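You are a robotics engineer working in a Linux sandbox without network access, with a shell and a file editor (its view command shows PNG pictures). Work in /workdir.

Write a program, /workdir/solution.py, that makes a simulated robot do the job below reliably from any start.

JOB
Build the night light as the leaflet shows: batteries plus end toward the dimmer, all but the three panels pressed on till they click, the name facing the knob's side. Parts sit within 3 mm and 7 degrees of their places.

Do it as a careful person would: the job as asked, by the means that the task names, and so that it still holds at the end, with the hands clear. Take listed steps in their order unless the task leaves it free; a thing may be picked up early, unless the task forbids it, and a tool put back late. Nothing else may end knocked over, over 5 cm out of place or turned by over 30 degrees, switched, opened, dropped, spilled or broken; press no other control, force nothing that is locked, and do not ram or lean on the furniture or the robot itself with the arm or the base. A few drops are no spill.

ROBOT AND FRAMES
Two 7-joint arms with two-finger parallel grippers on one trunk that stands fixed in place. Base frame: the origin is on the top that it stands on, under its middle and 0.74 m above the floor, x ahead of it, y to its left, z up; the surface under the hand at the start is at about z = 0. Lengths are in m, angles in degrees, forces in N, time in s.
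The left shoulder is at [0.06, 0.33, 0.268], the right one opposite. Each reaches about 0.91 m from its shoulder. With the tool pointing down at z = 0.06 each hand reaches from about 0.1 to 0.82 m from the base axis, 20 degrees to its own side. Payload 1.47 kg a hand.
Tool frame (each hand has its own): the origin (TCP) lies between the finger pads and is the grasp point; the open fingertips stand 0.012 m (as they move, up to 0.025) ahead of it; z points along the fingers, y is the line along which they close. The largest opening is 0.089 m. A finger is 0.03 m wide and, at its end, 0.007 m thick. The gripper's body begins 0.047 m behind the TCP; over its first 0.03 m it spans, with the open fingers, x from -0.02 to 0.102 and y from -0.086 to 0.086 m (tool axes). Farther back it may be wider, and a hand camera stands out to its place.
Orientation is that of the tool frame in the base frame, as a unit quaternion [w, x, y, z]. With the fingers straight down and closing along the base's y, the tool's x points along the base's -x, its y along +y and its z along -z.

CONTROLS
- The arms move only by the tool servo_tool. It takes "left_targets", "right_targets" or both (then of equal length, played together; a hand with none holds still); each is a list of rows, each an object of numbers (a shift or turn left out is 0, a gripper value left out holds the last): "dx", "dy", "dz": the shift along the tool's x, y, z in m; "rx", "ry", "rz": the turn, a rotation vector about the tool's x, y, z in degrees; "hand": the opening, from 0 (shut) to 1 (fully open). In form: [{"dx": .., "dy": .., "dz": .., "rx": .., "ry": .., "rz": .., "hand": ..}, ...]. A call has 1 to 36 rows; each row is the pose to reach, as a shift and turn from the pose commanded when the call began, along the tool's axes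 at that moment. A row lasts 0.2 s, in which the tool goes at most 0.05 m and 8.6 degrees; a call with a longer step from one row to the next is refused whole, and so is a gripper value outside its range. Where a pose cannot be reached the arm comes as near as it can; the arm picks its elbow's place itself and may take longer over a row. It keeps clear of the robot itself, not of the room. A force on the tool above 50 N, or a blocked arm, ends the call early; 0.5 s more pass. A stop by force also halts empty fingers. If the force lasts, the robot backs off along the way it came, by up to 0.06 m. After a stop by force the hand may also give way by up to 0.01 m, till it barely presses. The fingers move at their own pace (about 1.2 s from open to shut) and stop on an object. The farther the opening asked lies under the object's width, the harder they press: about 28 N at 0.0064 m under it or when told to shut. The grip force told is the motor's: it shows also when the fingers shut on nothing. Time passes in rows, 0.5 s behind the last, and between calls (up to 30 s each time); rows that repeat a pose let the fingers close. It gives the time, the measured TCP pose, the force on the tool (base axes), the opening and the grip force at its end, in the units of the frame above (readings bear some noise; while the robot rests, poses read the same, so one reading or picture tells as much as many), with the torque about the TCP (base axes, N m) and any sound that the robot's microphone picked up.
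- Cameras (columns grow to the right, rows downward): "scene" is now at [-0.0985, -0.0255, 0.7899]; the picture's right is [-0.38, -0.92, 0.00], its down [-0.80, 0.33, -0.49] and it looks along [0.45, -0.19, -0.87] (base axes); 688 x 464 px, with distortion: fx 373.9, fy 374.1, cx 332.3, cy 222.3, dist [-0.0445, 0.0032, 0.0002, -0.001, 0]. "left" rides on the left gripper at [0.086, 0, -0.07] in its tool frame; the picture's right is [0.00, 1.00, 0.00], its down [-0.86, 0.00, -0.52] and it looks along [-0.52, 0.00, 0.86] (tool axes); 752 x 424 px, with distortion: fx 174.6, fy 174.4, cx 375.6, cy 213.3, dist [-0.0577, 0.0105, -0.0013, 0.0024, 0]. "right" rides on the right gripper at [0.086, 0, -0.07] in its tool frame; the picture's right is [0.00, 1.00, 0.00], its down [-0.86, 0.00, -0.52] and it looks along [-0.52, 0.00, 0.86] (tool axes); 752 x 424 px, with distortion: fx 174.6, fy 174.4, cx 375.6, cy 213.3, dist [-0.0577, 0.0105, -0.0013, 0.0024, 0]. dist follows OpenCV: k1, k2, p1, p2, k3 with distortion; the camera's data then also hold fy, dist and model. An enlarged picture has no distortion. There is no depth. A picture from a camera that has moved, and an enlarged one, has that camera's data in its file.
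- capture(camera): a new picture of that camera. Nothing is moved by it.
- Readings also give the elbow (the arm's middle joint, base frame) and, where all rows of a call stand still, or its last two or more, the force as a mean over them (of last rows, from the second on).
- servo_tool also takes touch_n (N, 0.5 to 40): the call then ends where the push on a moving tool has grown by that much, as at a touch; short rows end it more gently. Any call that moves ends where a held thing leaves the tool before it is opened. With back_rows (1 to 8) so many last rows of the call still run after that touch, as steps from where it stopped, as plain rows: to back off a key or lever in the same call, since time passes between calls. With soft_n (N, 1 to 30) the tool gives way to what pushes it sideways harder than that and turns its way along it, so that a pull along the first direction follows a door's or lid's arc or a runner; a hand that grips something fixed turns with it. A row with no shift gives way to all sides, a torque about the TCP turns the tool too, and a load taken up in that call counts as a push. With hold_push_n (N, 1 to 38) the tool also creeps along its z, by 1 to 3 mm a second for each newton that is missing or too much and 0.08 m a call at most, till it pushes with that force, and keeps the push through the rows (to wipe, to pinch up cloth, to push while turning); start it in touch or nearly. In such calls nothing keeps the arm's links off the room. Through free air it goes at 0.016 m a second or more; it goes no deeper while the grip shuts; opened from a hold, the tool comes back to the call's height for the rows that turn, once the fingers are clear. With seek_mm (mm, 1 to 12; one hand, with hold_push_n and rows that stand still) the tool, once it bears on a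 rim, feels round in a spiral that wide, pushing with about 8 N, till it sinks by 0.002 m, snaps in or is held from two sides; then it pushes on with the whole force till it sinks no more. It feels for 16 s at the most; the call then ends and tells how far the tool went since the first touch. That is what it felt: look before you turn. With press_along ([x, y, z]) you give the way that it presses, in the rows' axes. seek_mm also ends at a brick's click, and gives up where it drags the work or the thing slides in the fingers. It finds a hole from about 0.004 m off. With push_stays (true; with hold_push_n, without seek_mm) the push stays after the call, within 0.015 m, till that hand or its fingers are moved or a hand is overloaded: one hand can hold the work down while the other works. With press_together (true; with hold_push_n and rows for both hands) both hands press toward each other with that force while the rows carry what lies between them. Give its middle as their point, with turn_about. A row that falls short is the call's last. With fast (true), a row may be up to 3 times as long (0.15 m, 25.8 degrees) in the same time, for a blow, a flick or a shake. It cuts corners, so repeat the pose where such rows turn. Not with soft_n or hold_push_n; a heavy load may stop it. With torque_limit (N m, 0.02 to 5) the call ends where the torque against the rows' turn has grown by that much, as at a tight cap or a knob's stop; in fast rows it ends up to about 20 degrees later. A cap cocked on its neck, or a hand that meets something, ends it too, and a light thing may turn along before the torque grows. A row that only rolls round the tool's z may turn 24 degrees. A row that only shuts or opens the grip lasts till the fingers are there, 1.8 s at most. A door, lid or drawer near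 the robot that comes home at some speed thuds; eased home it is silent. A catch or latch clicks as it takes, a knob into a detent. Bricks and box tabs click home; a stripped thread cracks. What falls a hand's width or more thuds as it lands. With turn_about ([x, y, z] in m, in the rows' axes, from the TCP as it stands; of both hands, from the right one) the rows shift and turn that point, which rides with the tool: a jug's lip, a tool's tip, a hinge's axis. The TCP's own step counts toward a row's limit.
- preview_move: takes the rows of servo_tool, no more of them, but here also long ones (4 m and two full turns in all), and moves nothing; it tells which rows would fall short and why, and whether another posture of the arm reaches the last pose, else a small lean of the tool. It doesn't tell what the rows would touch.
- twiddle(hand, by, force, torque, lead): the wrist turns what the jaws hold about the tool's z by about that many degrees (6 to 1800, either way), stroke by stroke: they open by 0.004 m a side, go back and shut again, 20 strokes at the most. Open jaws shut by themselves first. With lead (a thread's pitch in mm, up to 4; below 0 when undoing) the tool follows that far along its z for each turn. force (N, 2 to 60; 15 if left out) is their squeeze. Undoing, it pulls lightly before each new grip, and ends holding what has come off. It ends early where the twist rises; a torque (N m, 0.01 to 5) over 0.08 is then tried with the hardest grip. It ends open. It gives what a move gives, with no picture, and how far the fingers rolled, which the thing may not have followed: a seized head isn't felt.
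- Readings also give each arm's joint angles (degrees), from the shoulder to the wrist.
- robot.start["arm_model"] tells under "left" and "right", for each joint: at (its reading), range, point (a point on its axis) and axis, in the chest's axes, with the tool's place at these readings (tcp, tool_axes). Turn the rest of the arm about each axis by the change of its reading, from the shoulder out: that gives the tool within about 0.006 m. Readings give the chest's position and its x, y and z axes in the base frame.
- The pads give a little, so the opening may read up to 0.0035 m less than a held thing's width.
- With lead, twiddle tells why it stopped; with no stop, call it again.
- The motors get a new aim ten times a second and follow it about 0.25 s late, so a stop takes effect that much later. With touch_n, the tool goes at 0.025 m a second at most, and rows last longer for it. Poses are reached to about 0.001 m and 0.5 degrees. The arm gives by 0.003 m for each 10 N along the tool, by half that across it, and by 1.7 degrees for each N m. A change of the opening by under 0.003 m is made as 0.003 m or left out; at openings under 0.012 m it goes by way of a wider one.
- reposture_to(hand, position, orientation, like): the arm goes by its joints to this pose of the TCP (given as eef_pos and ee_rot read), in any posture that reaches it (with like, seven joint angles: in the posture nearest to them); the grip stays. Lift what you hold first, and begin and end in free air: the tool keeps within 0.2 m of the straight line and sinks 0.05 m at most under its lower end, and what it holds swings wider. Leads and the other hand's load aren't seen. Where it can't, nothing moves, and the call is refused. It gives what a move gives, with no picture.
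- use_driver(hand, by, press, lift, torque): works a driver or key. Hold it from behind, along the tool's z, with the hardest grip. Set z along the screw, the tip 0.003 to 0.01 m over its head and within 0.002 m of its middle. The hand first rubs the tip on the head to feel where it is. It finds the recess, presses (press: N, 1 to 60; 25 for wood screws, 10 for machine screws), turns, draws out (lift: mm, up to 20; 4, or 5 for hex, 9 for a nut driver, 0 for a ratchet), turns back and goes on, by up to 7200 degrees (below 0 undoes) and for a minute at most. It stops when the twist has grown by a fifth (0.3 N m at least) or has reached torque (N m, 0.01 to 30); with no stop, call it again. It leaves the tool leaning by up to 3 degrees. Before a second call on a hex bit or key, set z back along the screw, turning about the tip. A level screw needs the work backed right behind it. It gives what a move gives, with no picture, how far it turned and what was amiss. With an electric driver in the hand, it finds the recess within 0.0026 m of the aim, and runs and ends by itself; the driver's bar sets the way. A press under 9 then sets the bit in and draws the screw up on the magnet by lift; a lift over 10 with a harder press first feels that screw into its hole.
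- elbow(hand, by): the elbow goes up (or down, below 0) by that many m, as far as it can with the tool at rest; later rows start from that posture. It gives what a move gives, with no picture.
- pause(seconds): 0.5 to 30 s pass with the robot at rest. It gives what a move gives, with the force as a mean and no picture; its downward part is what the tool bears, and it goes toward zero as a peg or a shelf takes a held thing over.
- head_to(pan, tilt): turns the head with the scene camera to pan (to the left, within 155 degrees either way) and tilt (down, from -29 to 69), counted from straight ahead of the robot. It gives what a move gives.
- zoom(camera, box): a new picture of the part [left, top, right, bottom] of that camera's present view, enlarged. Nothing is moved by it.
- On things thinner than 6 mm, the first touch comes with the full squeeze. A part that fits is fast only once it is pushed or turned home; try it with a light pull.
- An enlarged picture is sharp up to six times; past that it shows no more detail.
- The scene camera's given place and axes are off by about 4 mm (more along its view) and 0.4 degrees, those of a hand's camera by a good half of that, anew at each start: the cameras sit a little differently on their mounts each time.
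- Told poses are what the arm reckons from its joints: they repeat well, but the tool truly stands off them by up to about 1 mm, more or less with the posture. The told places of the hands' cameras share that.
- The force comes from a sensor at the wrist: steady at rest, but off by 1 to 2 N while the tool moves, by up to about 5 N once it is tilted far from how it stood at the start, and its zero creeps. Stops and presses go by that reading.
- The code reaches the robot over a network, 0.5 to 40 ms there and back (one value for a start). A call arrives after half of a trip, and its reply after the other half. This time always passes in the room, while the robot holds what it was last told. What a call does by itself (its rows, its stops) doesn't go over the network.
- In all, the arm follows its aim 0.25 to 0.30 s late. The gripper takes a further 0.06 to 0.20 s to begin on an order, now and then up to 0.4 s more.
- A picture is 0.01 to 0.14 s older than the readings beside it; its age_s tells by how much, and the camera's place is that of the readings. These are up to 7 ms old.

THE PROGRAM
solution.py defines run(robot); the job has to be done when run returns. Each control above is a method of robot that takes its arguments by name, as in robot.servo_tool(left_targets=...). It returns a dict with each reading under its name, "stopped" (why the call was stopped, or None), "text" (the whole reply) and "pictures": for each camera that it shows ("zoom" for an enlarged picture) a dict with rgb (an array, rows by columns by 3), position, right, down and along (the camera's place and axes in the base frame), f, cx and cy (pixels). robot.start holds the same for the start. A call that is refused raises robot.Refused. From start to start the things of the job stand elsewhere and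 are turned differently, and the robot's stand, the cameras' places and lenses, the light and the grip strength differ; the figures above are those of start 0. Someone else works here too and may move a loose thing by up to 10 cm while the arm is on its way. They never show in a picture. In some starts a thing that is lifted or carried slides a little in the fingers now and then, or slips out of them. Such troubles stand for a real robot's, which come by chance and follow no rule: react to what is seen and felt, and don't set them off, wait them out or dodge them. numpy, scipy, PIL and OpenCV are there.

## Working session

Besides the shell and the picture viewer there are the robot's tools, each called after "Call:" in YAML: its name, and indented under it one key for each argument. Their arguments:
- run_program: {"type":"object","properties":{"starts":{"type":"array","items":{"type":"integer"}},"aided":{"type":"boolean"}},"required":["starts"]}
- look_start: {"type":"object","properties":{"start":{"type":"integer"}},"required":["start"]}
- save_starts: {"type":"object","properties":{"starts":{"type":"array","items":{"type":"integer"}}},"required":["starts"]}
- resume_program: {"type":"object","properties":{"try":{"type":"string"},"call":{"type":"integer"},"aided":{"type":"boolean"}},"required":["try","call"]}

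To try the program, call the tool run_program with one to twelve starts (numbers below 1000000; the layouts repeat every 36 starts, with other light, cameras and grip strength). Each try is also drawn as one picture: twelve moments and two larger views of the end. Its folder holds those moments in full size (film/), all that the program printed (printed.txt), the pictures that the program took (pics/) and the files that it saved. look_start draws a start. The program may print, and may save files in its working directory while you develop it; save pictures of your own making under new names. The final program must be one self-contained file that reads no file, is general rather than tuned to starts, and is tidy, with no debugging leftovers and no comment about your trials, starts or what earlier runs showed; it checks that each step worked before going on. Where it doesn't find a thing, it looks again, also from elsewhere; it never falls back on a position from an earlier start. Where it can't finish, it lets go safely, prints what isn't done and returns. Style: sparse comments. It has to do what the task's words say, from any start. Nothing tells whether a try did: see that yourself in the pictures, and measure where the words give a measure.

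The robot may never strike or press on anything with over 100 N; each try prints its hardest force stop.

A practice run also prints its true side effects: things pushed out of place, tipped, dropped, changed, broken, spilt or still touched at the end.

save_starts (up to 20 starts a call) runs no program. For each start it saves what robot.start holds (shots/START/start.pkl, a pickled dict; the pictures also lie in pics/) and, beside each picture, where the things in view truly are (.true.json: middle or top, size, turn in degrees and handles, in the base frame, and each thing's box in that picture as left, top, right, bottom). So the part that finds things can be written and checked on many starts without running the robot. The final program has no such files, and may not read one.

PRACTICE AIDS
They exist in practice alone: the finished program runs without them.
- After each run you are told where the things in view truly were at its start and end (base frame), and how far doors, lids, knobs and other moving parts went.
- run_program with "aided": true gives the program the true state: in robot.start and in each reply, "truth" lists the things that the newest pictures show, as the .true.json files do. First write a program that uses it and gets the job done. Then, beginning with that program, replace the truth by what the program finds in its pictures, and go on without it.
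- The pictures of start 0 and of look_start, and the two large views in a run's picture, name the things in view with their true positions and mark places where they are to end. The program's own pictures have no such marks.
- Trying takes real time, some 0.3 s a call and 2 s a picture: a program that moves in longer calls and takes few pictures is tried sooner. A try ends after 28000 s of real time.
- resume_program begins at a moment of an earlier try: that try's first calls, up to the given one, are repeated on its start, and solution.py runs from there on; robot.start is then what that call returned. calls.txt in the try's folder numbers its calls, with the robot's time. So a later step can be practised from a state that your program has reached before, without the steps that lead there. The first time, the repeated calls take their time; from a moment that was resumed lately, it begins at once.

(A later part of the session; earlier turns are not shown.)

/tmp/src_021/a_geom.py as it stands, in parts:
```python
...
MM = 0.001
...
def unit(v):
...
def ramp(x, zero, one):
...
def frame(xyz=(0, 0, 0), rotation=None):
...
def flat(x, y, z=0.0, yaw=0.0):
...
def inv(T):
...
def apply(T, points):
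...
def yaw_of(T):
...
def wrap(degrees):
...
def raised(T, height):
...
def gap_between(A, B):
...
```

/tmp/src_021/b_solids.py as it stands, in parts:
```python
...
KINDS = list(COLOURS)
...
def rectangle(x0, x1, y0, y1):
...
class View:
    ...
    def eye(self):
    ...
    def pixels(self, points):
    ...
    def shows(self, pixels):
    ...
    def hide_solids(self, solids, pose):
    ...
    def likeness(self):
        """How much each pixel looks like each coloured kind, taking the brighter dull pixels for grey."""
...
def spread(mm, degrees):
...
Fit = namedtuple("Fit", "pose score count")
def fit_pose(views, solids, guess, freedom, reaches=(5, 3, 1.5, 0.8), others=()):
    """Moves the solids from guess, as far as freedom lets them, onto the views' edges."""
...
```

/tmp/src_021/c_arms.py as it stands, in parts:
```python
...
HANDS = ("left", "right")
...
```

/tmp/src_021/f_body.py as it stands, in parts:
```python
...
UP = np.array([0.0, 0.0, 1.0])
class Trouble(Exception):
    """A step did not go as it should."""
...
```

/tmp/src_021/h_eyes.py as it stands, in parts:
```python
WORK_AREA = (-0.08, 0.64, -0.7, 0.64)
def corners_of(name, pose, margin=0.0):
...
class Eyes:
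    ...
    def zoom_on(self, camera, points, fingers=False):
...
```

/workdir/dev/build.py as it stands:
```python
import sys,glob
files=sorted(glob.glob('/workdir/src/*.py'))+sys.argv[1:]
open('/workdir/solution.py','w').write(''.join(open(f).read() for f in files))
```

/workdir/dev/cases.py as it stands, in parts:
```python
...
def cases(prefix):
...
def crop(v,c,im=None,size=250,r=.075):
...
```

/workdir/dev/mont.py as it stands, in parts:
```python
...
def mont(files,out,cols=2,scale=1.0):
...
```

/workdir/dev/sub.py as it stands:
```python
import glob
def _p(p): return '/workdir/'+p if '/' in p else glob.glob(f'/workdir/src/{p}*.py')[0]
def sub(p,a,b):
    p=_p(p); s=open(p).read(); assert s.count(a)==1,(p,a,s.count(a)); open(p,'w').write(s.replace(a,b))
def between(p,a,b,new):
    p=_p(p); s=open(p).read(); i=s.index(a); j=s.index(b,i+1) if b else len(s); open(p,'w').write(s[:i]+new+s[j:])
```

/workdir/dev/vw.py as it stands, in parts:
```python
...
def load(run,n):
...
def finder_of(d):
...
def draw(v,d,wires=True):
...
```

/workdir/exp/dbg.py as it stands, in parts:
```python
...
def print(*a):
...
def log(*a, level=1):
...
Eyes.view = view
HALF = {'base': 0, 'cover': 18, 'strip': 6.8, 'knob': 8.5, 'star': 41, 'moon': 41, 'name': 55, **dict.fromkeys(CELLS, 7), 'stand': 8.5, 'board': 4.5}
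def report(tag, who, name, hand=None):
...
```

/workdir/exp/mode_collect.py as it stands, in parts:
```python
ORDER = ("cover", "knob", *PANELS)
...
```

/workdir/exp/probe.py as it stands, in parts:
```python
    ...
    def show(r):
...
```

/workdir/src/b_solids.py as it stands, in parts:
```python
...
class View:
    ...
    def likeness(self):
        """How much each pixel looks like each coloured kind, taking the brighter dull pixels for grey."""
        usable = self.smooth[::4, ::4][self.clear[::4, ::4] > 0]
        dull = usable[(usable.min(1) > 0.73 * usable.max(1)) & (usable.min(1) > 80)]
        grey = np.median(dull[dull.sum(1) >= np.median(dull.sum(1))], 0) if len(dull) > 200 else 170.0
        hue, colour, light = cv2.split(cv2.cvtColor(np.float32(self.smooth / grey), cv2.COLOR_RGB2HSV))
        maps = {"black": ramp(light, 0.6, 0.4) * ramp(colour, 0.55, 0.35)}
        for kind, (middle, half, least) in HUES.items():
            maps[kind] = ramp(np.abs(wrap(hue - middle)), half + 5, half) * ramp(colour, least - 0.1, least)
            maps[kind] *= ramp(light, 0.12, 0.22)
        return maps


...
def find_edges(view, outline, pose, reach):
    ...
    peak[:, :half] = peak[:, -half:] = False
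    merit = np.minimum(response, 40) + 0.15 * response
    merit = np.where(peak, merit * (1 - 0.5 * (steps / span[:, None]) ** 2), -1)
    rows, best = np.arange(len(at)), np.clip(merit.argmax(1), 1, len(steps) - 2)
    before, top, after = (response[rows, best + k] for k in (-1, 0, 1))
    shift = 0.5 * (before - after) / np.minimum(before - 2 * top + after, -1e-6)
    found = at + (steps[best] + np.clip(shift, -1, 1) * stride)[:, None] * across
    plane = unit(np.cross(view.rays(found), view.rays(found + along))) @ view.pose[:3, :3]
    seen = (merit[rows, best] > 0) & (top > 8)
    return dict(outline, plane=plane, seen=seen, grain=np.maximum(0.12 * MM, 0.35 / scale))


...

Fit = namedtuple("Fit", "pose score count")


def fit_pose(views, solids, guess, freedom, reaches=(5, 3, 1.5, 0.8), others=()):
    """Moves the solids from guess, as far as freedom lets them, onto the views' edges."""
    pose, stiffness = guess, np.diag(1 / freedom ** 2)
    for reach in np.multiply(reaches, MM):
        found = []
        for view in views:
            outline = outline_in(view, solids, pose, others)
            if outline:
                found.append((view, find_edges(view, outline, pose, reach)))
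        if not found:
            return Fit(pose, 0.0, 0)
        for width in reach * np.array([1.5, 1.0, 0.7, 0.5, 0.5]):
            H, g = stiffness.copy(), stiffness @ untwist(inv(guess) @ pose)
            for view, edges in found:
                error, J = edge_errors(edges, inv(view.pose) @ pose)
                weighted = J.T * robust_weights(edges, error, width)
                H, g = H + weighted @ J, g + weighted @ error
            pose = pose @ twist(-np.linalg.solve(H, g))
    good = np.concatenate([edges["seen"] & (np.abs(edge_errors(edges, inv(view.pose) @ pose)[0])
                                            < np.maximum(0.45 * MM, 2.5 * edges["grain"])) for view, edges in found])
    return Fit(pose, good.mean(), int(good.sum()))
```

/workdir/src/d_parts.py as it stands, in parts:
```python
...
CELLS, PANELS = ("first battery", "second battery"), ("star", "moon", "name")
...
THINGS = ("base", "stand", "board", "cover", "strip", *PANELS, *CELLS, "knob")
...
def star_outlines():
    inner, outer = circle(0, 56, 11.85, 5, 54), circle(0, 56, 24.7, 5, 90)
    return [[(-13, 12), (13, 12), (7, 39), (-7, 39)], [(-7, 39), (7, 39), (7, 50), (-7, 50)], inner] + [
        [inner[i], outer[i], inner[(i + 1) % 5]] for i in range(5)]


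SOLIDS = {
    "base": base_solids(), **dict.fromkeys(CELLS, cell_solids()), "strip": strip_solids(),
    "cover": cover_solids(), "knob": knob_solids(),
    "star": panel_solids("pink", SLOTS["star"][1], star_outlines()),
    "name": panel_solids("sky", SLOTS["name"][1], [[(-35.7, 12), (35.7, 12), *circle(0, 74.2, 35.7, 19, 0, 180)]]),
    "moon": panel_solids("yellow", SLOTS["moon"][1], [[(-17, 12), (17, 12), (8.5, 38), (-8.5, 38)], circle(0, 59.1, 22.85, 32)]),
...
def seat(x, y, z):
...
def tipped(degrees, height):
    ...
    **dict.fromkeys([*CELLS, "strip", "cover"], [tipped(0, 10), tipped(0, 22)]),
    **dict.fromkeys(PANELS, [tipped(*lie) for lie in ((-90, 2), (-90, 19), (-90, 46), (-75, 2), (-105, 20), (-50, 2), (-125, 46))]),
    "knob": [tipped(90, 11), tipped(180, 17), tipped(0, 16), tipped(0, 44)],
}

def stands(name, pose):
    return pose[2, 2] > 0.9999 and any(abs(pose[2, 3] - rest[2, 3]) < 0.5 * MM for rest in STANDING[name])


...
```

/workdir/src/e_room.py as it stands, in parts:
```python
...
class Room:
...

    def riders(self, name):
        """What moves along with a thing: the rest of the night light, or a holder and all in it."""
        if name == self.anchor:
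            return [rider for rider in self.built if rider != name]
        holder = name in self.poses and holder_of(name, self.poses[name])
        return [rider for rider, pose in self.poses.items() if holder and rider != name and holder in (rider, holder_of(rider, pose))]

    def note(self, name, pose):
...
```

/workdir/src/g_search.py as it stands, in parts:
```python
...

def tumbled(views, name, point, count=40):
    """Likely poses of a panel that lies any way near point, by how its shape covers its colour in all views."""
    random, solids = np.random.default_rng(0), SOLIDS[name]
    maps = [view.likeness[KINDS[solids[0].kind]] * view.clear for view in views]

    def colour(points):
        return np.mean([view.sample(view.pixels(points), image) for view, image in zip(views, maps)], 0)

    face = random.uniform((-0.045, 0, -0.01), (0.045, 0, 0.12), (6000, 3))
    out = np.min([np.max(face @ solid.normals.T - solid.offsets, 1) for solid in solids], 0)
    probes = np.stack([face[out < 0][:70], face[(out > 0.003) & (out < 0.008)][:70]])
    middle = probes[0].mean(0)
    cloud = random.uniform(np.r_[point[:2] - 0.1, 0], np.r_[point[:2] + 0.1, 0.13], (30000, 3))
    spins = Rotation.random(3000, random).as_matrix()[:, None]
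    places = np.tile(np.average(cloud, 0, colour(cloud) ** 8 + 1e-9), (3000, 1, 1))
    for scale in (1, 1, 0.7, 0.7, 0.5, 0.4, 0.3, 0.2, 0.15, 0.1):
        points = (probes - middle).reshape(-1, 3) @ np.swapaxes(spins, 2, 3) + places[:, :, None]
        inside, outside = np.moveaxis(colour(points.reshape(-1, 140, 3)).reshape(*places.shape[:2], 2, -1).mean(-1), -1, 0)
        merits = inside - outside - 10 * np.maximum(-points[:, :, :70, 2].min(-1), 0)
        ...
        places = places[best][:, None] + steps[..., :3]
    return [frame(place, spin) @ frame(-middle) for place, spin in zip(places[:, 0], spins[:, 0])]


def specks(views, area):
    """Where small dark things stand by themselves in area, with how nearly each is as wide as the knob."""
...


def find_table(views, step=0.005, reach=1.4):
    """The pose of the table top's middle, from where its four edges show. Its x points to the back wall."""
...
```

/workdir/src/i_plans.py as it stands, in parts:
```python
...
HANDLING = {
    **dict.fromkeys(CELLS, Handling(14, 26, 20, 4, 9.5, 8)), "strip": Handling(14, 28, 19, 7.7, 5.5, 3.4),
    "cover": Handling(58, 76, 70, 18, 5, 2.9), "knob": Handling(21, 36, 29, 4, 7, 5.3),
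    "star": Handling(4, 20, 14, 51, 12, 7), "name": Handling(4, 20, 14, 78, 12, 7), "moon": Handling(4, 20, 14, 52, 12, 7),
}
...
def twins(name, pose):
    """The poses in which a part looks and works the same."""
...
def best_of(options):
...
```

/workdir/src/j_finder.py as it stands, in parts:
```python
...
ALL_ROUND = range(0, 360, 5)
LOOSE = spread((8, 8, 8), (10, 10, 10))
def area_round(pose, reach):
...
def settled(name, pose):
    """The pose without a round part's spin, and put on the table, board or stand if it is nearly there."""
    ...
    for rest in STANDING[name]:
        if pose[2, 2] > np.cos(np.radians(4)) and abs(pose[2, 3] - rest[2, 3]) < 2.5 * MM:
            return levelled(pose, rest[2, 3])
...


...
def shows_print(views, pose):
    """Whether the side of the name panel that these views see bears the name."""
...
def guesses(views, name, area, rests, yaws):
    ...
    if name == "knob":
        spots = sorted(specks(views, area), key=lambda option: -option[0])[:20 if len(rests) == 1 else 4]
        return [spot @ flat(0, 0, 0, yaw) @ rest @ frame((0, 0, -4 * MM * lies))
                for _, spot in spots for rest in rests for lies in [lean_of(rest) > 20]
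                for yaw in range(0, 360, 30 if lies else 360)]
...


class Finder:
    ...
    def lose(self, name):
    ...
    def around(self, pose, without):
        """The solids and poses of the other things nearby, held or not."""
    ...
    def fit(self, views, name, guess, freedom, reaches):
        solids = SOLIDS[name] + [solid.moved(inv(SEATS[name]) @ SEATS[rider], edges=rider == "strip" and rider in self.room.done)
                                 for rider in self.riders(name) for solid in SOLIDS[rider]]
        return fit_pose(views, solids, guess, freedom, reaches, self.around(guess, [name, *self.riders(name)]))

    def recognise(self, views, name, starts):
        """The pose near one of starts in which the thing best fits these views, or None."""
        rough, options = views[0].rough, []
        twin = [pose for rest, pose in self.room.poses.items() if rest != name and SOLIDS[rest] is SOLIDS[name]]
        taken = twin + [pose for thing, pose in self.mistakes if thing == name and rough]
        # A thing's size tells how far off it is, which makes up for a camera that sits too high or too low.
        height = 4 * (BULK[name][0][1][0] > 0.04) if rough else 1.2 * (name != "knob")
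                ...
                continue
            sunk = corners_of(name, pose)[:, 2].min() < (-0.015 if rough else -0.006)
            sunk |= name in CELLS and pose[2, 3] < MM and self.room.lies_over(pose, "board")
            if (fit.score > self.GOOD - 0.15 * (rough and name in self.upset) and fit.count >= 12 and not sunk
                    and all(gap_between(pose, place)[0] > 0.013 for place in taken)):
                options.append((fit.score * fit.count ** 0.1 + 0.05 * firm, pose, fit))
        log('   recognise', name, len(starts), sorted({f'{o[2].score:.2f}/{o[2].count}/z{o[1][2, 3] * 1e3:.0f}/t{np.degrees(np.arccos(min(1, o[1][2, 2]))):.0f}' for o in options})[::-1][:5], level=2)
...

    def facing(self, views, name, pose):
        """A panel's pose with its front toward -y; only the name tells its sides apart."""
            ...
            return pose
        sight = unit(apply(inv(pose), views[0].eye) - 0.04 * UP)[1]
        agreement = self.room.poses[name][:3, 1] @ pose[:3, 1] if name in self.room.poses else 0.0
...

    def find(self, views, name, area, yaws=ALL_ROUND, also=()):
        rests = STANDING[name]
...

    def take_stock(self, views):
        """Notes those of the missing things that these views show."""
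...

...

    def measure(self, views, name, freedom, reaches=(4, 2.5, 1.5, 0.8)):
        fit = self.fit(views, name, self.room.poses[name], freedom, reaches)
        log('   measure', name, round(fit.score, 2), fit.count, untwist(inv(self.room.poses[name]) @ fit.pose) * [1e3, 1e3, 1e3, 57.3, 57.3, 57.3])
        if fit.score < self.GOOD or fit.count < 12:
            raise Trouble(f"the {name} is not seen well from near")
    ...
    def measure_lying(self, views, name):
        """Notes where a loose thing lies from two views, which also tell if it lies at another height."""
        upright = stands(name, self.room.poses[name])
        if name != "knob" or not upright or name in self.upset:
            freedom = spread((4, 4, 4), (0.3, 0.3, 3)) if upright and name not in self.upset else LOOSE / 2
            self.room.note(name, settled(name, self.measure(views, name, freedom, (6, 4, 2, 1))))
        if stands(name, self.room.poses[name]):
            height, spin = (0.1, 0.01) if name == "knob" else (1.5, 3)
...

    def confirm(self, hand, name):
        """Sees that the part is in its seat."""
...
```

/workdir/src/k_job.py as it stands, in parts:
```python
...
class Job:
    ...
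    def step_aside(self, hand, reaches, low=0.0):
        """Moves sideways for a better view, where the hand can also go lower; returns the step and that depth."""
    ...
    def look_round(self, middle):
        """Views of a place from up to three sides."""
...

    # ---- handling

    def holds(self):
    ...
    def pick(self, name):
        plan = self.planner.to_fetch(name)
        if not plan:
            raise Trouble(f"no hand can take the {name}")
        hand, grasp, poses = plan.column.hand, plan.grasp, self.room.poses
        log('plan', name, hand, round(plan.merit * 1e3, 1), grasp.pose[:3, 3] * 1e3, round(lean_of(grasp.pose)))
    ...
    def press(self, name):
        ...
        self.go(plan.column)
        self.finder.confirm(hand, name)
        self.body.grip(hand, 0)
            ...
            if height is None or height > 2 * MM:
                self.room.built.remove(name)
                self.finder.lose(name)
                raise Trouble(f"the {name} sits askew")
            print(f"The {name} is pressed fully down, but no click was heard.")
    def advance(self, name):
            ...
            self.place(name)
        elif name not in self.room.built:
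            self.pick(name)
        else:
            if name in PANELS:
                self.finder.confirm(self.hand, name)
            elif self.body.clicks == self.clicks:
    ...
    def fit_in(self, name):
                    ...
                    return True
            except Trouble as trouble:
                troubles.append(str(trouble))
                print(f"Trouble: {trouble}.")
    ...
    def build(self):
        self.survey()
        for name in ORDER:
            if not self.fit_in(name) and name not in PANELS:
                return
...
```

```bash
cd /workdir/dev && cat > /tmp/e1.py <<'EOF'
from sub import *
sub('b','(top > 8)','(top > 5)')
sub('d','[[(-13, 12), (13, 12), (7, 39), (-7, 39)], [(-7, 39), (7, 39), (7, 50), (-7, 50)], inner]','[[(-12.8, 12), (12.8, 12), (6.6, 39), (-6.6, 39)], rectangle(-6.6, 6.6, 39, 50), inner]')
sub('d','''    **dict.fromkeys(PANELS, [tipped(*lie) for lie in ((-90, 2), (-90, 19), (-90, 46), (-75, 2), (-105, 20), (-50, 2), (-125, 46))]),
''','')
# search
sub('g','''    maps = [view.likeness[KINDS[solids[0].kind]] * view.clear for view in views]''','''    maps = [view.likeness[colour_of(name)] * view.clear for view in views]''')
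sub('g','''def tumbled(views''','''def colour_of(name):
    return KINDS[SOLIDS[name][0].kind]


def tumbled(views''')
sub('g','''    return [frame(place, spin) @ frame(-middle) for place, spin in zip(places[:, 0], spins[:, 0])]
''','''    poses = []
    for pose in (frame(place, spin) @ frame(-middle) for place, spin in zip(places[:, 0], spins[:, 0])):
        if all(gap_between(pose @ flat(0, 0, 0, yaw), known)[1] > 12 for known in poses for yaw in (0, 180)):
            poses.append(pose)
    return poses[:6]
''')
between('g','def specks(','def find_table','''def blots(views, kind, area):
    """The width, the root of the area and the place of each patch of that colour in area."""
    for view in views:
        _, _, boxes, middles = cv2.connectedComponentsWithStats(np.uint8(view.likeness[kind] > 0.5))
        rays = view.rays(middles)
        reaches = (view.eye[2] - 0.005) / np.maximum(-rays[:, 2], 0.01)
        points = view.eye + reaches[:, None] * rays + 0.005 * rays * (1, 1, 0)
        sizes = np.c_[boxes[:, 2:4].max(1), np.sqrt(boxes[:, 4])] * (reaches * (rays @ view.pose[:3, 2]) / view.focal)[:, None]
        for (x, y, _), (width, size), shown in list(zip(points, sizes, view.shows(middles)))[1:]:
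            if shown and area[0] < x < area[1] and area[2] < y < area[3]:
                yield width, size, flat(x, y)


''')
# finder
sub('j','np.cos(np.radians(4))','np.cos(np.radians(3))')
sub('j','''        spots = sorted(specks(views, area), key=lambda option: -option[0])[:20 if len(rests) == 1 else 4]
        return [spot @ flat(0, 0, 0, yaw) @ rest @ frame((0, 0, -4 * MM * lies))
                for _, spot in spots for rest in rests''','''        spots = [(abs(width - 0.023), spot) for width, _, spot in blots(views, "black", area) if 0.012 < width < 0.045]
        spots = sorted(spots, key=lambda option: option[0])[:20 if len(rests) == 1 else 4]
        return [spot @ flat(0, 0, 0, yaw) @ rest @ frame((0, 0, -4 * MM * lies))
                for _, spot in spots for rest in rests''')
sub('j','''    def riders(self, name):''','''    def mistaken(self, name, pose):
        return any(thing == name and gap_between(pose, place)[0] < 0.013 for thing, place in self.mistakes)

    def hide(self, views, names):
        for view, name in itertools.product(views, names):
            view.hide_solids(SOLIDS[name], self.room.poses[name])

    def riders(self, name):''')
sub('j','''        twin = [pose for rest, pose in self.room.poses.items() if rest != name and SOLIDS[rest] is SOLIDS[name]]
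        taken = twin + [pose for thing, pose in self.mistakes if thing == name and rough]
''','''        taken = [pose for rest, pose in self.room.poses.items() if rest != name and SOLIDS[rest] is SOLIDS[name]]
        least = self.GOOD - (0.15 if rough else 0.06) * (name in self.upset)
''')
sub('j','''            if (fit.score > self.GOOD - 0.15 * (rough and name in self.upset) and fit.count >= 12 and not sunk
''','''            if (fit.score > least and fit.count >= 12 and not sunk and not (rough and self.mistaken(name, pose))
''')
between('j','        sight = unit(apply(inv(pose), views[0].eye)','    def find(','''        sights = [unit(apply(inv(pose), view.eye) - 0.04 * UP)[1] for view in views]
        sight = max(sights, key=abs)
        known = name in self.room.poses and name not in self.upset
        agreement = self.room.poses[name][:3, 1] @ pose[:3, 1] if known else 0.0
        if abs(agreement) > 0.8 and (name != "name" or abs(sight) < 0.45):
            right = agreement > 0
        else:
            squarest = [view for view, side in zip(views, sights) if side == sight]
            right = (sight < 0) == (name != "name" or shows_print(squarest, pose))
        return pose if right else pose @ flat(0, 0, 0, 180)

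''')
between('j','    def take_stock(','    def measure(self','''    def glimpse(self, views, name):
        """The place where a panel's colour shows most, or None."""
        spots = [(size, spot) for width, size, spot in blots(views, colour_of(name), WORK_AREA)
                 if size > 0.008 and width < 0.16 and not self.mistaken(name, spot)]
        return best_of(spots)[1] if spots else None

    def take_stock(self, views):
        """Notes those of the missing things that these views show."""
        self.hide(views, ["leaflet"])
        for name in [name for name in THINGS if name in self.missing]:
            if name == "knob" and name not in self.upset:
                self.hide(views, self.room.poses)
            if name not in PANELS:
                pose = self.find(views, name, WORK_AREA)
            elif name in self.upset or "stand" not in self.room.poses:
                self.upset.add(name)
                pose = self.glimpse(views, name)
            else:
                stand = self.room.poses["stand"]
                pose = self.find(views, name, area_round(stand, 0.14), [yaw_of(stand)])
            if pose is not None:
                self.room.note(name, pose)
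                self.missing.remove(name)
                report('stock', self, name)

    def make_out(self, views, name):
        """Notes how an upset part lies, from views of it from several sides."""
        last = self.room.poses[name]
        self.hide(views, ["leaflet"])
        if name in PANELS:
            pose = self.recognise(views, name, tumbled(views, name, last[:3, 3]))
        else:
            pose = self.find(views, name, area_round(last, 0.06), also=[last])
        if pose is None:
            self.miss(name)
        self.room.poses[name] = pose
        self.upset.remove(name)
        report('made', self, name)

    def miss(self, name):
        self.mistakes.append((name, self.room.poses[name]))
        self.lose(name)
        raise Trouble(f"the {name} is not where it seemed to be")

    def spot(self, hand, name):
        """Finds the thing under the hand, and returns the view. If it has moved far, notes where to and raises."""
        last = self.room.poses[name]
        if name not in self.room.built and not stands(name, last):
            view = self.eyes.zoom_on(hand, corners_of(name, last, 0.012))
            return view if self.fit([view], name, last, LOOSE / 4, (5, 3, 1.5, 1)).score > 0.5 else self.miss(name)
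        for reach, yaws in ((0.025, yaw_of(last) + np.arange(-8, 9, 4)), (0.13, ALL_ROUND)):
            view = self.eyes.zoom_on(hand, corners_of(name, last, np.array([reach, reach, 0.005])))
            pose = self.find([view], name, area_round(last, reach), yaws, [last])
            if pose is not None:
                if name in ("strip", "knob"):
                    pose = min(twins(name, pose), key=lambda twin: gap_between(twin, last)[1])
                self.room.note(name, pose)
                report('spot', self, name)
                shift, spin = gap_between(last, pose)
                if shift > 0.025 or spin > 10 + 10 * (name == "knob"):
                    self.mistakes.append((name, last))
                    raise Trouble(f"the {name} lies differently")
                return view
        return self.miss(name)

''')
sub('j','if fit.score < self.GOOD or fit.count < 12:','if fit.score < self.GOOD - 0.08 or fit.count < 12:')
between('j','        upright = stands(name, self.room.poses[name])','        if stands(name, self.room.poses[name]):','''        upright = stands(name, self.room.poses[name])
        if name != "knob" or not upright:
            freedom = spread((4, 4, 4), (0.3, 0.3, 3)) if upright else LOOSE / 2
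            self.room.note(name, settled(name, self.measure(views, name, freedom, (6, 4, 2, 1))))
''')
between('j','    def confirm(',None,'''    def confirm(self, hand, names):
        """Sees that those parts are in their seats."""
        self.spot(hand, self.room.anchor)
        for name in [name for name in names if name != self.room.anchor]:
            guess = raised(self.room.seat(name), 0.0 if name in PANELS else 0.6 * HANDLING[name].rests * MM)
            view = self.eyes.zoom_on(hand, corners_of(name, guess, 0.008))
            fit = self.fit([view], name, guess, spread((2, 2, 1.5), (2, 2, 2)), (4, 2.5, 1.5, 0.8))
            shift, spin = gap_between(guess, self.facing([view], name, fit.pose) if name == "name" else fit.pose)
            log('   confirm', name, round(fit.score, 2), fit.count, round(shift * 1e3, 1), round(spin, 1))
            if fit.count + (name not in self.room.done) > 0 and (fit.score < 0.5 or shift > (3 if name in PANELS else 5) * MM or spin > 6):
                self.take_back(name)
                raise Trouble(f"the {name} is not in its seat")

    def take_back(self, name):
        for parts in (self.room.built, self.room.done):
            parts[:] = [part for part in parts if part != name]
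        self.lose(name)
''')
sub('j','if fit.count + (name not in self.room.done) > 0 and (fit.score < 0.5 or shift > (3 if name in PANELS else 5) * MM or spin > 6):','if fit.score < 0.5 or shift > (3 if name in PANELS else 5) * MM or spin > 6:')
# job
sub('k','''    # ---- handling
''','''    def examine(self, name):
        views = self.look_round(corners_of(name, self.room.poses[name]).mean(0) * (1, 1, 0) + 0.02 * UP)
        if not views:
            self.finder.miss(name)
        self.finder.make_out(views, name)

    # ---- handling
''')
sub('k','''        if not plan:
            raise Trouble(f"no hand can take the {name}")''','''        if not plan:
            self.room.barred = {hand: [] for hand in HANDS}
            raise Trouble(f"no hand can take the {name}")''')
sub('k','self.finder.confirm(hand, name)','self.finder.confirm(hand, [name])')
sub('k','''                self.room.built.remove(name)
                self.finder.lose(name)
                raise Trouble(f"the {name} sits askew")''','''                self.finder.take_back(name)
                raise Trouble(f"the {name} sits askew")''')
sub('k','''        elif name not in self.room.built:
            self.pick(name)''','''        elif name in self.finder.upset:
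            self.examine(name)
        elif name not in self.room.built:
            self.pick(name)''')
sub('k','''                self.finder.confirm(self.hand, name)''','''                self.step_aside(self.hand, (0.085, 0.06))
                self.finder.confirm(self.hand, [part for part in self.room.built if part in PANELS])''')
sub('k','''            except Trouble as trouble:
                troubles''','''            except (Trouble, ArithmeticError, LookupError, ValueError, cv2.error) as trouble:
                troubles''')
sub('k','''        for name in ORDER:
            if not self.fit_in(name) and name not in PANELS:''','''        for name in ORDER + 2 * PANELS:
            if name not in self.room.done and not self.fit_in(name) and name not in PANELS:''')
sub('exp/dbg.py','''HALF = {''','''_advance = Job.advance
def advance(self, name):
    try: _advance(self, name)
    except Trouble: raise
    except Exception:
        import traceback; log('PRINT EXC', traceback.format_exc()[-700:]); raise
Job.advance = advance
HALF = {''')
EOF
PYTHONPATH=. python3 /tmp/e1.py && cat > t_glimpse.py <<'EOF'
from cases import *
from multiprocessing import Pool
HALF={'star':41,'moon':41,'name':55,'knob':8.5}
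def one(c):
    t0=time.time(); name=c['name']; S=[load(c['run'],n) for n in c['scene']]; d=S[0][1]; F=finder_of(d); env.log=lambda *a,**k:None
    F.room.poses.pop(name,None); F.lose(name); F.take_stock([v for v,_ in S])
    if name in F.missing: return f"{c['run'][-2:]} {name} not glimpsed"
    e0=(F.room.poses[name][:2,3]-c['truth']['centre'][:2])*1e3
    V=[load(c['run'],n)[0] for n in c['hand']]
    try: F.make_out(V,name)
    except Trouble as t: return f"{c['run'][-2:]} {name} {e0.round()} {t} n{len(V)}"
    P=F.room.poses[name]; e=(apply(P,[0,0,HALF[name]*MM])-c['truth']['centre'])*1e3
    return f"{c['run'][-2:]} {name} n{len(V)} {e0.round()} err {e.round(1)} tilt {np.degrees(np.arccos(P[2,2])):.1f}/{c['truth'].get('tilt')} yaw {wrap(yaw_of(P)-c['truth']['yaw']):.0f} {time.time()-t0:.1f}s"
if __name__=='__main__':
    for r in Pool(2).imap(one,cases('024')): print(r)
EOF
OMP_NUM_THREADS=1 python3 t_glimpse.py
```

```text
18 knob n3 [-2.  0.] err [ 0.1 -0.9 -0.5] tilt 0.0/0 yaw -114 5.7s
18 star n3 [14. -6.] err [ 0.3 -0.2 -0. ] tilt 97.1/97 yaw -1 1.3s
18 moon n3 [ 33. -21.] err [-0.2 -0.2  0. ] tilt nan/0 yaw -0 0.9s
18 name n3 [ 5. -5.] err [-0.1  0.2  0. ] tilt 92.9/92 yaw -0 0.6s
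19 knob n3 [4. 3.] err [ 0.  -0.7 -0.3] tilt 101.0/98 yaw 177 5.5s
19 star n3 [ 7. -2.] err [ 0.9  0.4 -0.8] tilt 89.4/90 yaw 180 1.1s
19 moon n3 [5. 2.] err [-0.1 -0.5 -1.3] tilt 88.6/90 yaw -180 0.5s
19 name n3 [ 47. -29.] err [ 0.1 -0.   0. ] tilt 0.0/0 yaw 0 0.7s
20 knob [ 3. -1.] the knob is not where it seemed to be n3
20 star n3 [-2. -4.] err [ 0.2 -0.5 -1. ] tilt 90.0/90 yaw -0 1.2s
20 moon n3 [ 40. -28.] err [ 0.5 -0.6 -0.3] tilt 0.0/0 yaw 0 0.9s
20 name n3 [ 49. -41.] err [ 0.2 -0.3  0. ] tilt 0.0/0 yaw 0 0.6s
21 knob [403. 555.] the knob is not where it seemed to be n3
21 star n3 [ 39. -25.] err [0.3 0.2 0. ] tilt 0.0/1 yaw 0 1.2s
21 moon [ 17. -12.] the moon is not where it seemed to be n3
21 name n3 [ 12. -16.] err [-0.5 -0.5 -1.2] tilt 90.1/90 yaw 2 1.0s
23 knob [ 304. -341.] the knob is not where it seemed to be n3
23 star n3 [0. 1.] err [ 0.6  0.8 -0.4] tilt 90.4/90 yaw -180 1.1s
23 moon n3 [13. -5.] err [-1.  -0.1 -0.4] tilt 88.9/90 yaw 180 0.7s
23 name n3 [11. -4.] err [ 0.   0.1 -0.3] tilt 90.2/90 yaw -0 0.7s/workdir/dev/t_glimpse.py:13: RuntimeWarning: invalid value encountered in arccos
  return f"{c['run'][-2:]} {name} n{len(V)} {e0.round()} err {e.round(1)} tilt {np.degrees(np.arccos(P[2,2])):.1f}/{c['truth'].get('tilt')} yaw {wrap(yaw_of(P)-c['truth']['yaw']):.0f} {time.time()-t0:.1f}s"
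```

```bash
cd /workdir/dev && cat > t_k.py <<'EOF'
from cases import *
ims=[]
for c in cases('024'):
    if c['name']=='knob' or (c['name']=='moon' and c['run'][-2:]=='21'):
        print(c['run'],c['name'],c['truth'])
        S=[load(c['run'],n) for n in c['scene']]
        v=max((v for v,_ in S),key=lambda v:-np.abs(v.pixels(np.array(c['truth']['centre']))/[688,459]-.5).max())
        r=.04 if c['name']=='knob' else .07
        im=np.uint8(v.rgb*(.6+.4*v.clear[...,None]))[:,:,::-1]
        ims.append(crop(v,c['truth']['centre'],im,170,r))
        for n in (c['hand']*3)[:3]:
            v,d=load(c['run'],n); ims.append(crop(v,c['truth']['centre'],None,170,r))
mont(ims,'/workdir/pics/m.png',8,1)
EOF
OMP_NUM_THREADS=1 python3 t_k.py | cut -c1-230
```

```text
024_start18 knob {'name': 'dimmer knob', 'centre': [0.263, 0.123, 0.009], 'size': [0.022, 0.022, 0.017], 'yaw': 106.0, 'tilt': 0, 'foot_top_z': [0.0, 0.017]}
024_start19 knob {'name': 'dimmer knob', 'centre': [0.242, 0.259, 0.011], 'size': [0.022, 0.022, 0.017], 'yaw': -173.0, 'tilt': 98, 'foot_top_z': [-0.003, 0.025]}
024_start20 knob {'name': 'dimmer knob', 'centre': [0.371, 0.081, 0.009], 'size': [0.022, 0.022, 0.017], 'yaw': 164.0, 'tilt': 0, 'foot_top_z': [0.0, 0.017]}
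024_start21 knob {'name': 'dimmer knob', 'centre': [0.217, -0.136, 0.011], 'size': [0.022, 0.022, 0.017], 'yaw': -178.0, 'tilt': 90, 'foot_top_z': [-0.003, 0.024]}
024_start21 moon {'name': 'yellow moon panel', 'centre': [0.367, -0.313, 0.021], 'size': [0.046, 0.004, 0.082], 'yaw': 85.0, 'tilt': 83, 'foot_top_z': [-0.007, 0.049]}
024_start23 knob {'name': 'dimmer knob', 'centre': [0.234, 0.097, 0.009], 'size': [0.022, 0.022, 0.017], 'yaw': 151.0, 'tilt': 0, 'foot_top_z': [0.0, 0.017]}
```

View /workdir/pics/m.png

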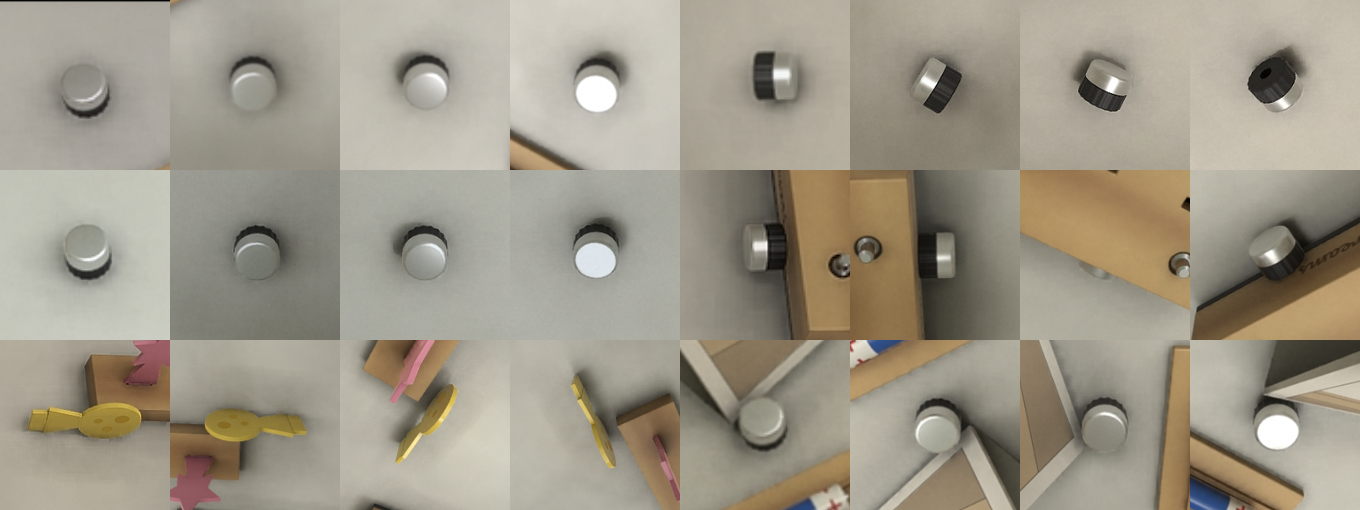

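```bash
cd /workdir/dev && cat > t_k2.py <<'EOF'
from cases import *
ims=[]
for c in cases('024'):
    name=c['name']
    if name=='knob' or (name=='moon' and c['run'][-2:]=='21'):
        print(c['run'],name)
        S=[load(c['run'],n) for n in c['scene']]; d=S[0][1]; F=finder_of(d); F.room.poses.pop(name,None); F.lose(name); F.take_stock([v for v,_ in S])
        P=F.room.poses[name]
        v=max((v for v,_ in S),key=lambda v:-np.abs(v.pixels(P[:3,3])/[688,459]-.5).max()); d['poses']=F.room.poses; ims.append(crop(v,P[:3,3],draw(v,d),170,.05))
        V=[load(c['run'],n)[0] for n in c['hand']]; F.room.poses[name]=flat(*c['truth']['centre'][:2]); F.GOOD=.3
        try: F.make_out(V,name)
        except Trouble as t: print(t)
mont(ims,'/workdir/pics/m.png',6,1)
EOF
OMP_NUM_THREADS=1 python3 t_k2.py | cut -c1-230
```

```text
024_start18 knob
   recognise knob 65 ['1.00/33/z17/t2', '0.97/32/z0/t0', '0.79/26/z10/t88', '0.67/12/z9/t90', '0.54/19/z15/t19']
   recognise knob 66 ['0.82/82/z0/t0', '0.82/81/z0/t0', '0.80/79/z0/t0', '0.79/77/z0/t0', '0.50/51/z0/t23']
024_start19 knob
   recognise knob 65 ['0.98/84/z13/t95', '0.98/84/z12/t96', '0.98/84/z12/t95', '0.98/82/z13/t95', '0.95/87/z9/t77']
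   recognise knob 50 ['0.86/113/z12/t101', '0.85/112/z12/t101', '0.85/111/z12/t101', '0.74/95/z11/t80', '0.73/94/z11/t80']
024_start20 knob
   recognise knob 65 ['0.97/34/z0/t0', '0.97/33/z16/t3', '0.78/14/z11/t92', '0.61/27/z15/t107', '0.59/26/z19/t172']
   recognise knob 50 ['0.57/58/z2/t39', '0.49/49/z2/t44', '0.47/51/z2/t51', '0.45/44/z5/t0', '0.43/43/z0/t0']
024_start21 knob
   recognise knob 65 ['0.70/32/z8/t85', '0.70/28/z11/t90', '0.63/26/z9/t84', '0.62/26/z8/t73', '0.61/27/z10/t89']
   recognise knob 18 ['0.28/21/z0/t0']
024_start21 moon
   recognise moon 6 ['0.25/76/z26/t89']
024_start23 knob
   recognise knob 65 ['0.85/23/z16/t73', '0.66/19/z12/t94', '0.64/14/z18/t86', '0.60/30/z10/t81', '0.59/19/z18/t99']
   recognise knob 50 ['0.76/75/z0/t0', '0.74/73/z0/t0', '0.71/70/z0/t0', '0.57/51/z6/t60', '0.51/30/z10/t101']
```

```bash
cd /workdir/dev && cat > t_k3.py <<'EOF'
from cases import *
ims=[]
for c in cases('024'):
    name=c['name']; k=(c['run'][-2:],name)
    if k in (('20','knob'),('21','moon'),('21','knob')):
        L=[load(c['run'],n) for n in c['hand']]; V=[v for v,_ in L]; d=L[0][1]; F=finder_of(d); print(k,[x['camera'] for _,x in L])
        if k==('20','knob'): S=[flat(*c['truth']['centre'][:2])]
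        elif name=='knob': S=[frame(c['truth']['centre'])@flat(0,0,0,y)@tipped(90,0)@frame((0,0,-.0085)) for y in range(0,360,30)]
        else:
            F.hide(V,['leaflet']); S=tumbled(V,name,np.array(c['truth']['centre']))
        fits=[F.fit(V,name,s,LOOSE if len(S)>1 else spread((6,6,.05),(.1,.1,8)),(6,4,2,1)) for s in S]; print([round(float(f.score),2) for f in fits]); b=max(fits,key=lambda f:f.score)
        print([round(float(F.fit([v],name,b.pose,spread((2,2,.05),(.1,.1,1)),(2,1)).score),2) for v in V])
        for v,x in L: x['poses']={**x['poses'],name:b.pose}; ims.append(crop(v,c['truth']['centre'],draw(v,x),230,.03 if name=='knob' else .06))
mont(ims,'/workdir/pics/m.png',5,1)
EOF
OMP_NUM_THREADS=1 python3 t_k3.py | cut -c1-230
```

```text
('20', 'knob') ['left', 'left', 'left']
[0.4]
[1.0, 0.94, 1.0]
('21', 'knob') ['left', 'left', 'left']
[0.36, 0.21, 0.3, 0.38, 0.35, 0.9, 0.91, 0.89, 0.33, 0.36, 0.32, 0.26]
[0.93, 0.0, 0.85]
('21', 'moon') ['right', 'right', 'right']
[0.72, 0.24, 0.29, 0.22, 0.27, 0.73]
[0.85, 0.82, 0.88]
```

```bash
cd /workdir/dev && cat > t_k4.py <<'EOF'
from cases import *
ims=[]
for c in cases('024'):
    name=c['name']; k=(c['run'][-2:],name)
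    if k in (('23','knob'),('21','knob')):
        S=[load(c['run'],n) for n in c['scene']]; d=S[0][1]; F=finder_of(d); F.room.poses.pop(name,None); V=[v for v,_ in S]; F.hide(V,['leaflet'])
        print(k,F.room.poses['leaflet'][:2,3], len([1 for w,s,p in blots(V,'black',WORK_AREA) if .012<w<.045]))
        v=max(V,key=lambda v:-np.abs(v.pixels(np.array(c['truth']['centre']))/[688,459]-.5).max())
        ims.append(np.uint8(v.rgb*(.6+.4*v.clear[...,None]))[:,:,::-1]); ims.append(np.uint8(255*v.likeness['black'])[...,None].repeat(3,2))
mont(ims,'/workdir/pics/m.png',4,.5)
EOF
OMP_NUM_THREADS=1 python3 t_k4.py | cut -c1-230
```

```text
('21', 'knob') [ 0.61 -0.2 ] 13
('23', 'knob') [0.45 0.04] 9
```

View /workdir/pics/m.png

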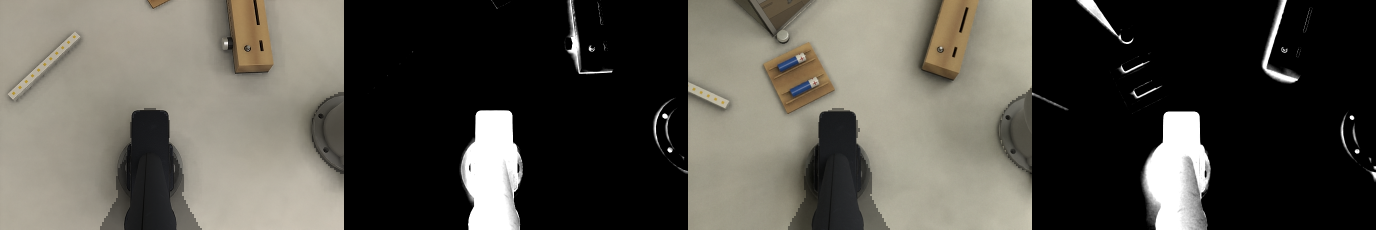

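```bash
cd /workdir/dev && cat > /tmp/e2.py <<'EOF'
from sub import *
sub('b','''        maps = {"black": ramp(light, 0.6, 0.4) * ramp(colour, 0.55, 0.35)}''','''        maps = {"black": ramp(light, 0.6, 0.4) * ramp(colour, 0.55, 0.35), "jet": ramp(light, 0.38, 0.28) * ramp(colour, 0.55, 0.35)}''')
sub('b','''Fit = namedtuple("Fit", "pose score count")
''','''class Fit(namedtuple("Fit", "pose count total")):
    """A pose, with how many of the edge points that should show were found in their places."""

    @property
    def score(self):
        return self.count / max(self.total, 1)
''')
sub('b','return Fit(pose, 0.0, 0)','return Fit(pose, 0, 0)')
sub('b','return Fit(pose, good.mean(), int(good.sum()))','return Fit(pose, int(good.sum()), len(good))')
sub('g','''def tumbled(views, name, point, count=40):''','''def tumbled(views, name, point, random, count=60):''')
sub('g','''    random, solids = np.random.default_rng(0), SOLIDS[name]
''','''    solids = SOLIDS[name]
''')
sub('g','return poses[:6]','return poses[:10]')
sub('j','tumbled(views, name, last[:3, 3])','tumbled(views, name, last[:3, 3], self.room.random)')
between('j','''        spots = [(abs(width - 0.023), spot)''','''        return [spot @ flat''','''        spots = [(abs(width - 0.022), spot) for kind in ("black", "jet")[:len(rests)]
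                 for width, _, spot in blots(views, kind, area) if 0.012 < width < 0.045]
        spots = [spot for _, spot in sorted(spots, key=lambda option: option[0])]
        spots = [spot for i, spot in enumerate(spots) if all(gap_between(spot, known)[0] > 0.004 for known in spots[:i])]
''')
sub('j','for _, spot in spots for rest in rests for lies','for spot in spots[:20 if len(rests) == 1 else 10] for rest in rests for lies')
sub('j','''    def mistaken(self, name, pose):
        return any(thing == name and gap_between(pose, place)[0] < 0.013 for thing, place in self.mistakes)
''','''    def doubt(self, name, pose):
        """How often the thing was looked for there in vain."""
        return sum(thing == name and gap_between(pose, place)[0] < 0.013 for thing, place in self.mistakes)
''')
sub('j','''        return fit_pose(views, solids, guess, freedom, reaches, self.around(guess, [name, *self.riders(name)]))
''','''        others = self.around(guess, [name, *self.riders(name)])
        fit = fit_pose(views, solids, guess, freedom, reaches, others)
        if len(views) == 1 or views[0].rough or fit.score < 0.25:
            return fit
        # Views from several places disagree a little, so each is judged by itself.
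        fits = [fit_pose([view], solids, fit.pose, spread((0.4, 0.4, 0.4), (0.2, 0.2, 0.2)), (2.5, 1), others) for view in views]
        return Fit(fit.pose, sum(one.count for one in fits), sum(one.total for one in fits))
''')
sub('j','''            if (fit.score > least and fit.count >= 12 and not sunk and not (rough and self.mistaken(name, pose))
''','''            doubt = rough * self.doubt(name, pose)
            if (fit.score > least and fit.count >= 12 and not sunk and doubt < 2
''')
sub('j','fit.score * fit.count ** 0.1 + 0.05 * firm, pose','fit.score * fit.count ** 0.1 + 0.05 * firm - 0.4 * doubt, pose')
sub('j','''        spots = [(size, spot) for width, size, spot in blots(views, colour_of(name), WORK_AREA)
                 if size > 0.008 and width < 0.16 and not self.mistaken(name, spot)]''','''        spots = [(size * 0.5 ** self.doubt(name, spot), spot) for width, size, spot in blots(views, colour_of(name), WORK_AREA)
                 if size > 0.008 * 2 ** self.doubt(name, spot) and width < 0.16]''')
sub('dev/t_glimpse.py','np.arccos(P[2,2])','np.arccos(min(1,P[2,2]))')
EOF
PYTHONPATH=. python3 /tmp/e2.py; cat > t_k5.py <<'EOF'
from cases import *
for c in cases('024'):
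    if c['name']=='knob':
        S=[load(c['run'],n) for n in c['scene']]; V=[v for v,_ in S]; F=finder_of(S[0][1]); F.room.poses.pop('knob',None); F.hide(V,['leaflet']); t=np.array(c['truth']['centre'][:2])
        for kind in ('black','jet'):
            B=[(w,s,np.linalg.norm(p[:2,3]-t)) for w,s,p in blots(V,kind,WORK_AREA) if .012<w<.045]
            print(c['run'][-2:],kind,len(B),[np.round(np.array(b)*1e3).tolist() for b in B if b[2]<.02])
EOF
OMP_NUM_THREADS=1 python3 t_k5.py;OMP_NUM_THREADS=1 python3 t_glimpse.py
```

```text
18 black 14 [[21.0, 8.0, 9.0]]
18 jet 2 [[17.0, 6.0, 9.0]]
19 black 7 [[22.0, 14.0, 10.0], [22.0, 14.0, 10.0]]
19 jet 1 []
20 black 8 [[22.0, 9.0, 4.0]]
20 jet 6 [[19.0, 7.0, 5.0]]
21 black 13 []
21 jet 5 [[29.0, 14.0, 11.0]]
23 black 9 []
23 jet 4 [[16.0, 5.0, 7.0]]
18 knob n3 [-2.  0.] err [ 0.1 -0.9 -0.5] tilt 0.0/0 yaw -114 8.7s
18 star n3 [14. -6.] err [ 0.3 -0.2 -0. ] tilt 97.1/97 yaw -1 2.7s
18 moon n3 [ 33. -21.] err [-0.2 -0.2  0. ] tilt 0.0/0 yaw -0 1.6s
18 name n3 [ 5. -5.] err [-0.1  0.2 -0. ] tilt 92.9/92 yaw -0 1.0s
19 knob n3 [4. 3.] err [ 0.1 -0.7 -0.4] tilt 100.8/98 yaw 178 8.0s
19 star n3 [ 7. -2.] err [ 0.9  0.4 -0.8] tilt 89.4/90 yaw 180 2.1s
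19 moon n3 [5. 2.] err [-0.1 -0.5 -1.3] tilt 88.6/90 yaw -180 0.8s
19 name n3 [ 47. -29.] err [ 0.1 -0.   0. ] tilt 0.0/0 yaw 0 1.0s
20 knob n3 [ 3. -1.] err [ 0.1  0.5 -0.5] tilt 0.0/0 yaw -158 8.1s
20 star n3 [-2. -4.] err [ 0.2 -0.5 -1. ] tilt 90.0/90 yaw -0 2.2s
20 moon n3 [ 40. -28.] err [ 0.3 -0.6  0.3] tilt 0.0/0 yaw 0 1.4s
20 name n3 [ 49. -41.] err [ 0.2 -0.3 -0. ] tilt 0.0/0 yaw 0 1.0s
21 knob n3 [ 4. -7.] err [ 0.7  1.2 -1.1] tilt 91.0/90 yaw -1 3.7s
21 star n3 [ 39. -25.] err [0.3 0.2 0. ] tilt 0.0/1 yaw 0 2.1s
21 moon [ 17. -12.] the moon is not where it seemed to be n3
21 name n3 [ 12. -16.] err [-0.5 -0.4 -1.2] tilt 90.1/90 yaw 2 1.8s
23 knob n3 [1. 1.] err [ 0.5  0.4 -0.5] tilt 0.0/0 yaw -162 10.8s
23 star n3 [0. 1.] err [ 0.6  0.8 -0.4] tilt 90.4/90 yaw -180 2.2s
23 moon n3 [13. -5.] err [-1.  -0.1 -0.4] tilt 88.9/90 yaw 180 1.4s
23 name n3 [11. -4.] err [ 0.   0.1 -0.3] tilt 90.2/90 yaw -0 1.2s
```

```bash
cd /workdir/dev && cat > t_k6.py <<'EOF'
from cases import *
for c in cases('024'):
    name=c['name']
    if (c['run'][-2:],name) in (('21','moon'),('18','star'),('18','name')):
        L=[load(c['run'],n) for n in c['hand']]; V=[v for v,_ in L]; F=finder_of(L[0][1]); F.hide(V,['leaflet'])
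        for seed in range(4):
            S=tumbled(V,name,np.array(c['truth']['centre'])+[.017,-.012,0],np.random.default_rng(seed))
            print(c['run'][-2:],name,len(S),*[(R[0],sorted([round(float(F.fit(V,name,s,LOOSE,R).score),2) for s in S])[::-1][:3]) for R in ((8,5,3,1.5,1),(6,4,2,1),(4,3,2,1))])
EOF
OMP_NUM_THREADS=1 python3 t_k6.py
```

```text
18 star 10 (8, [0.86, 0.86, 0.33]) (6, [0.87, 0.86, 0.31]) (4, [0.86, 0.86, 0.28])
18 star 10 (8, [0.87, 0.86, 0.35]) (6, [0.87, 0.86, 0.27]) (4, [0.87, 0.86, 0.27])
18 star 10 (8, [0.86, 0.4, 0.35]) (6, [0.86, 0.29, 0.28]) (4, [0.86, 0.26, 0.24])
18 star 10 (8, [0.86, 0.86, 0.38]) (6, [0.86, 0.86, 0.3]) (4, [0.86, 0.86, 0.33])
18 name 2 (8, [0.86, 0.41]) (6, [0.86, 0.41]) (4, [0.86, 0.41])
18 name 2 (8, [0.86, 0.41]) (6, [0.86, 0.41]) (4, [0.86, 0.37])
18 name 3 (8, [0.86, 0.86, 0.41]) (6, [0.86, 0.86, 0.41]) (4, [0.86, 0.86, 0.37])
18 name 6 (8, [0.86, 0.41, 0.41]) (6, [0.86, 0.41, 0.41]) (4, [0.86, 0.41, 0.4])
21 moon 10 (8, [0.86, 0.86, 0.29]) (6, [0.86, 0.33, 0.28]) (4, [0.86, 0.3, 0.27])
21 moon 10 (8, [0.86, 0.32, 0.31]) (6, [0.86, 0.27, 0.27]) (4, [0.86, 0.27, 0.25])
21 moon 10 (8, [0.86, 0.86, 0.33]) (6, [0.86, 0.33, 0.29]) (4, [0.86, 0.29, 0.26])
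21 moon 10 (8, [0.86, 0.35, 0.32]) (6, [0.86, 0.3, 0.3]) (4, [0.86, 0.32, 0.27])
```

```bash
cd /workdir/dev && cat > /tmp/e3.py <<'EOF'
from sub import *
sub('j','sunk = corners_of(name, pose)[:, 2].min() < (-0.015 if rough else -0.006)','sunk = lowest(name, pose) < (-0.015 if rough else -0.006)')
sub('d','''def stands(name, pose):''','''def lowest(name, pose):
    return min(apply(pose, solid.corners)[:, 2].min() for solid in SOLIDS[name])


def stands(name, pose):''')
EOF
PYTHONPATH=. python3 /tmp/e3.py; OMP_NUM_THREADS=1 python3 t_glimpse.py | grep -v "err \[.\{4\} .\{4\} .\{4\}\]"; cd ..; python3 dev/build.py exp/dbg.py; cp -r src /tmp/src_025
```

```text
21 star n3 [ 39. -25.] err [0.3 0.2 0. ] tilt 0.0/1 yaw 0 2.6s
```

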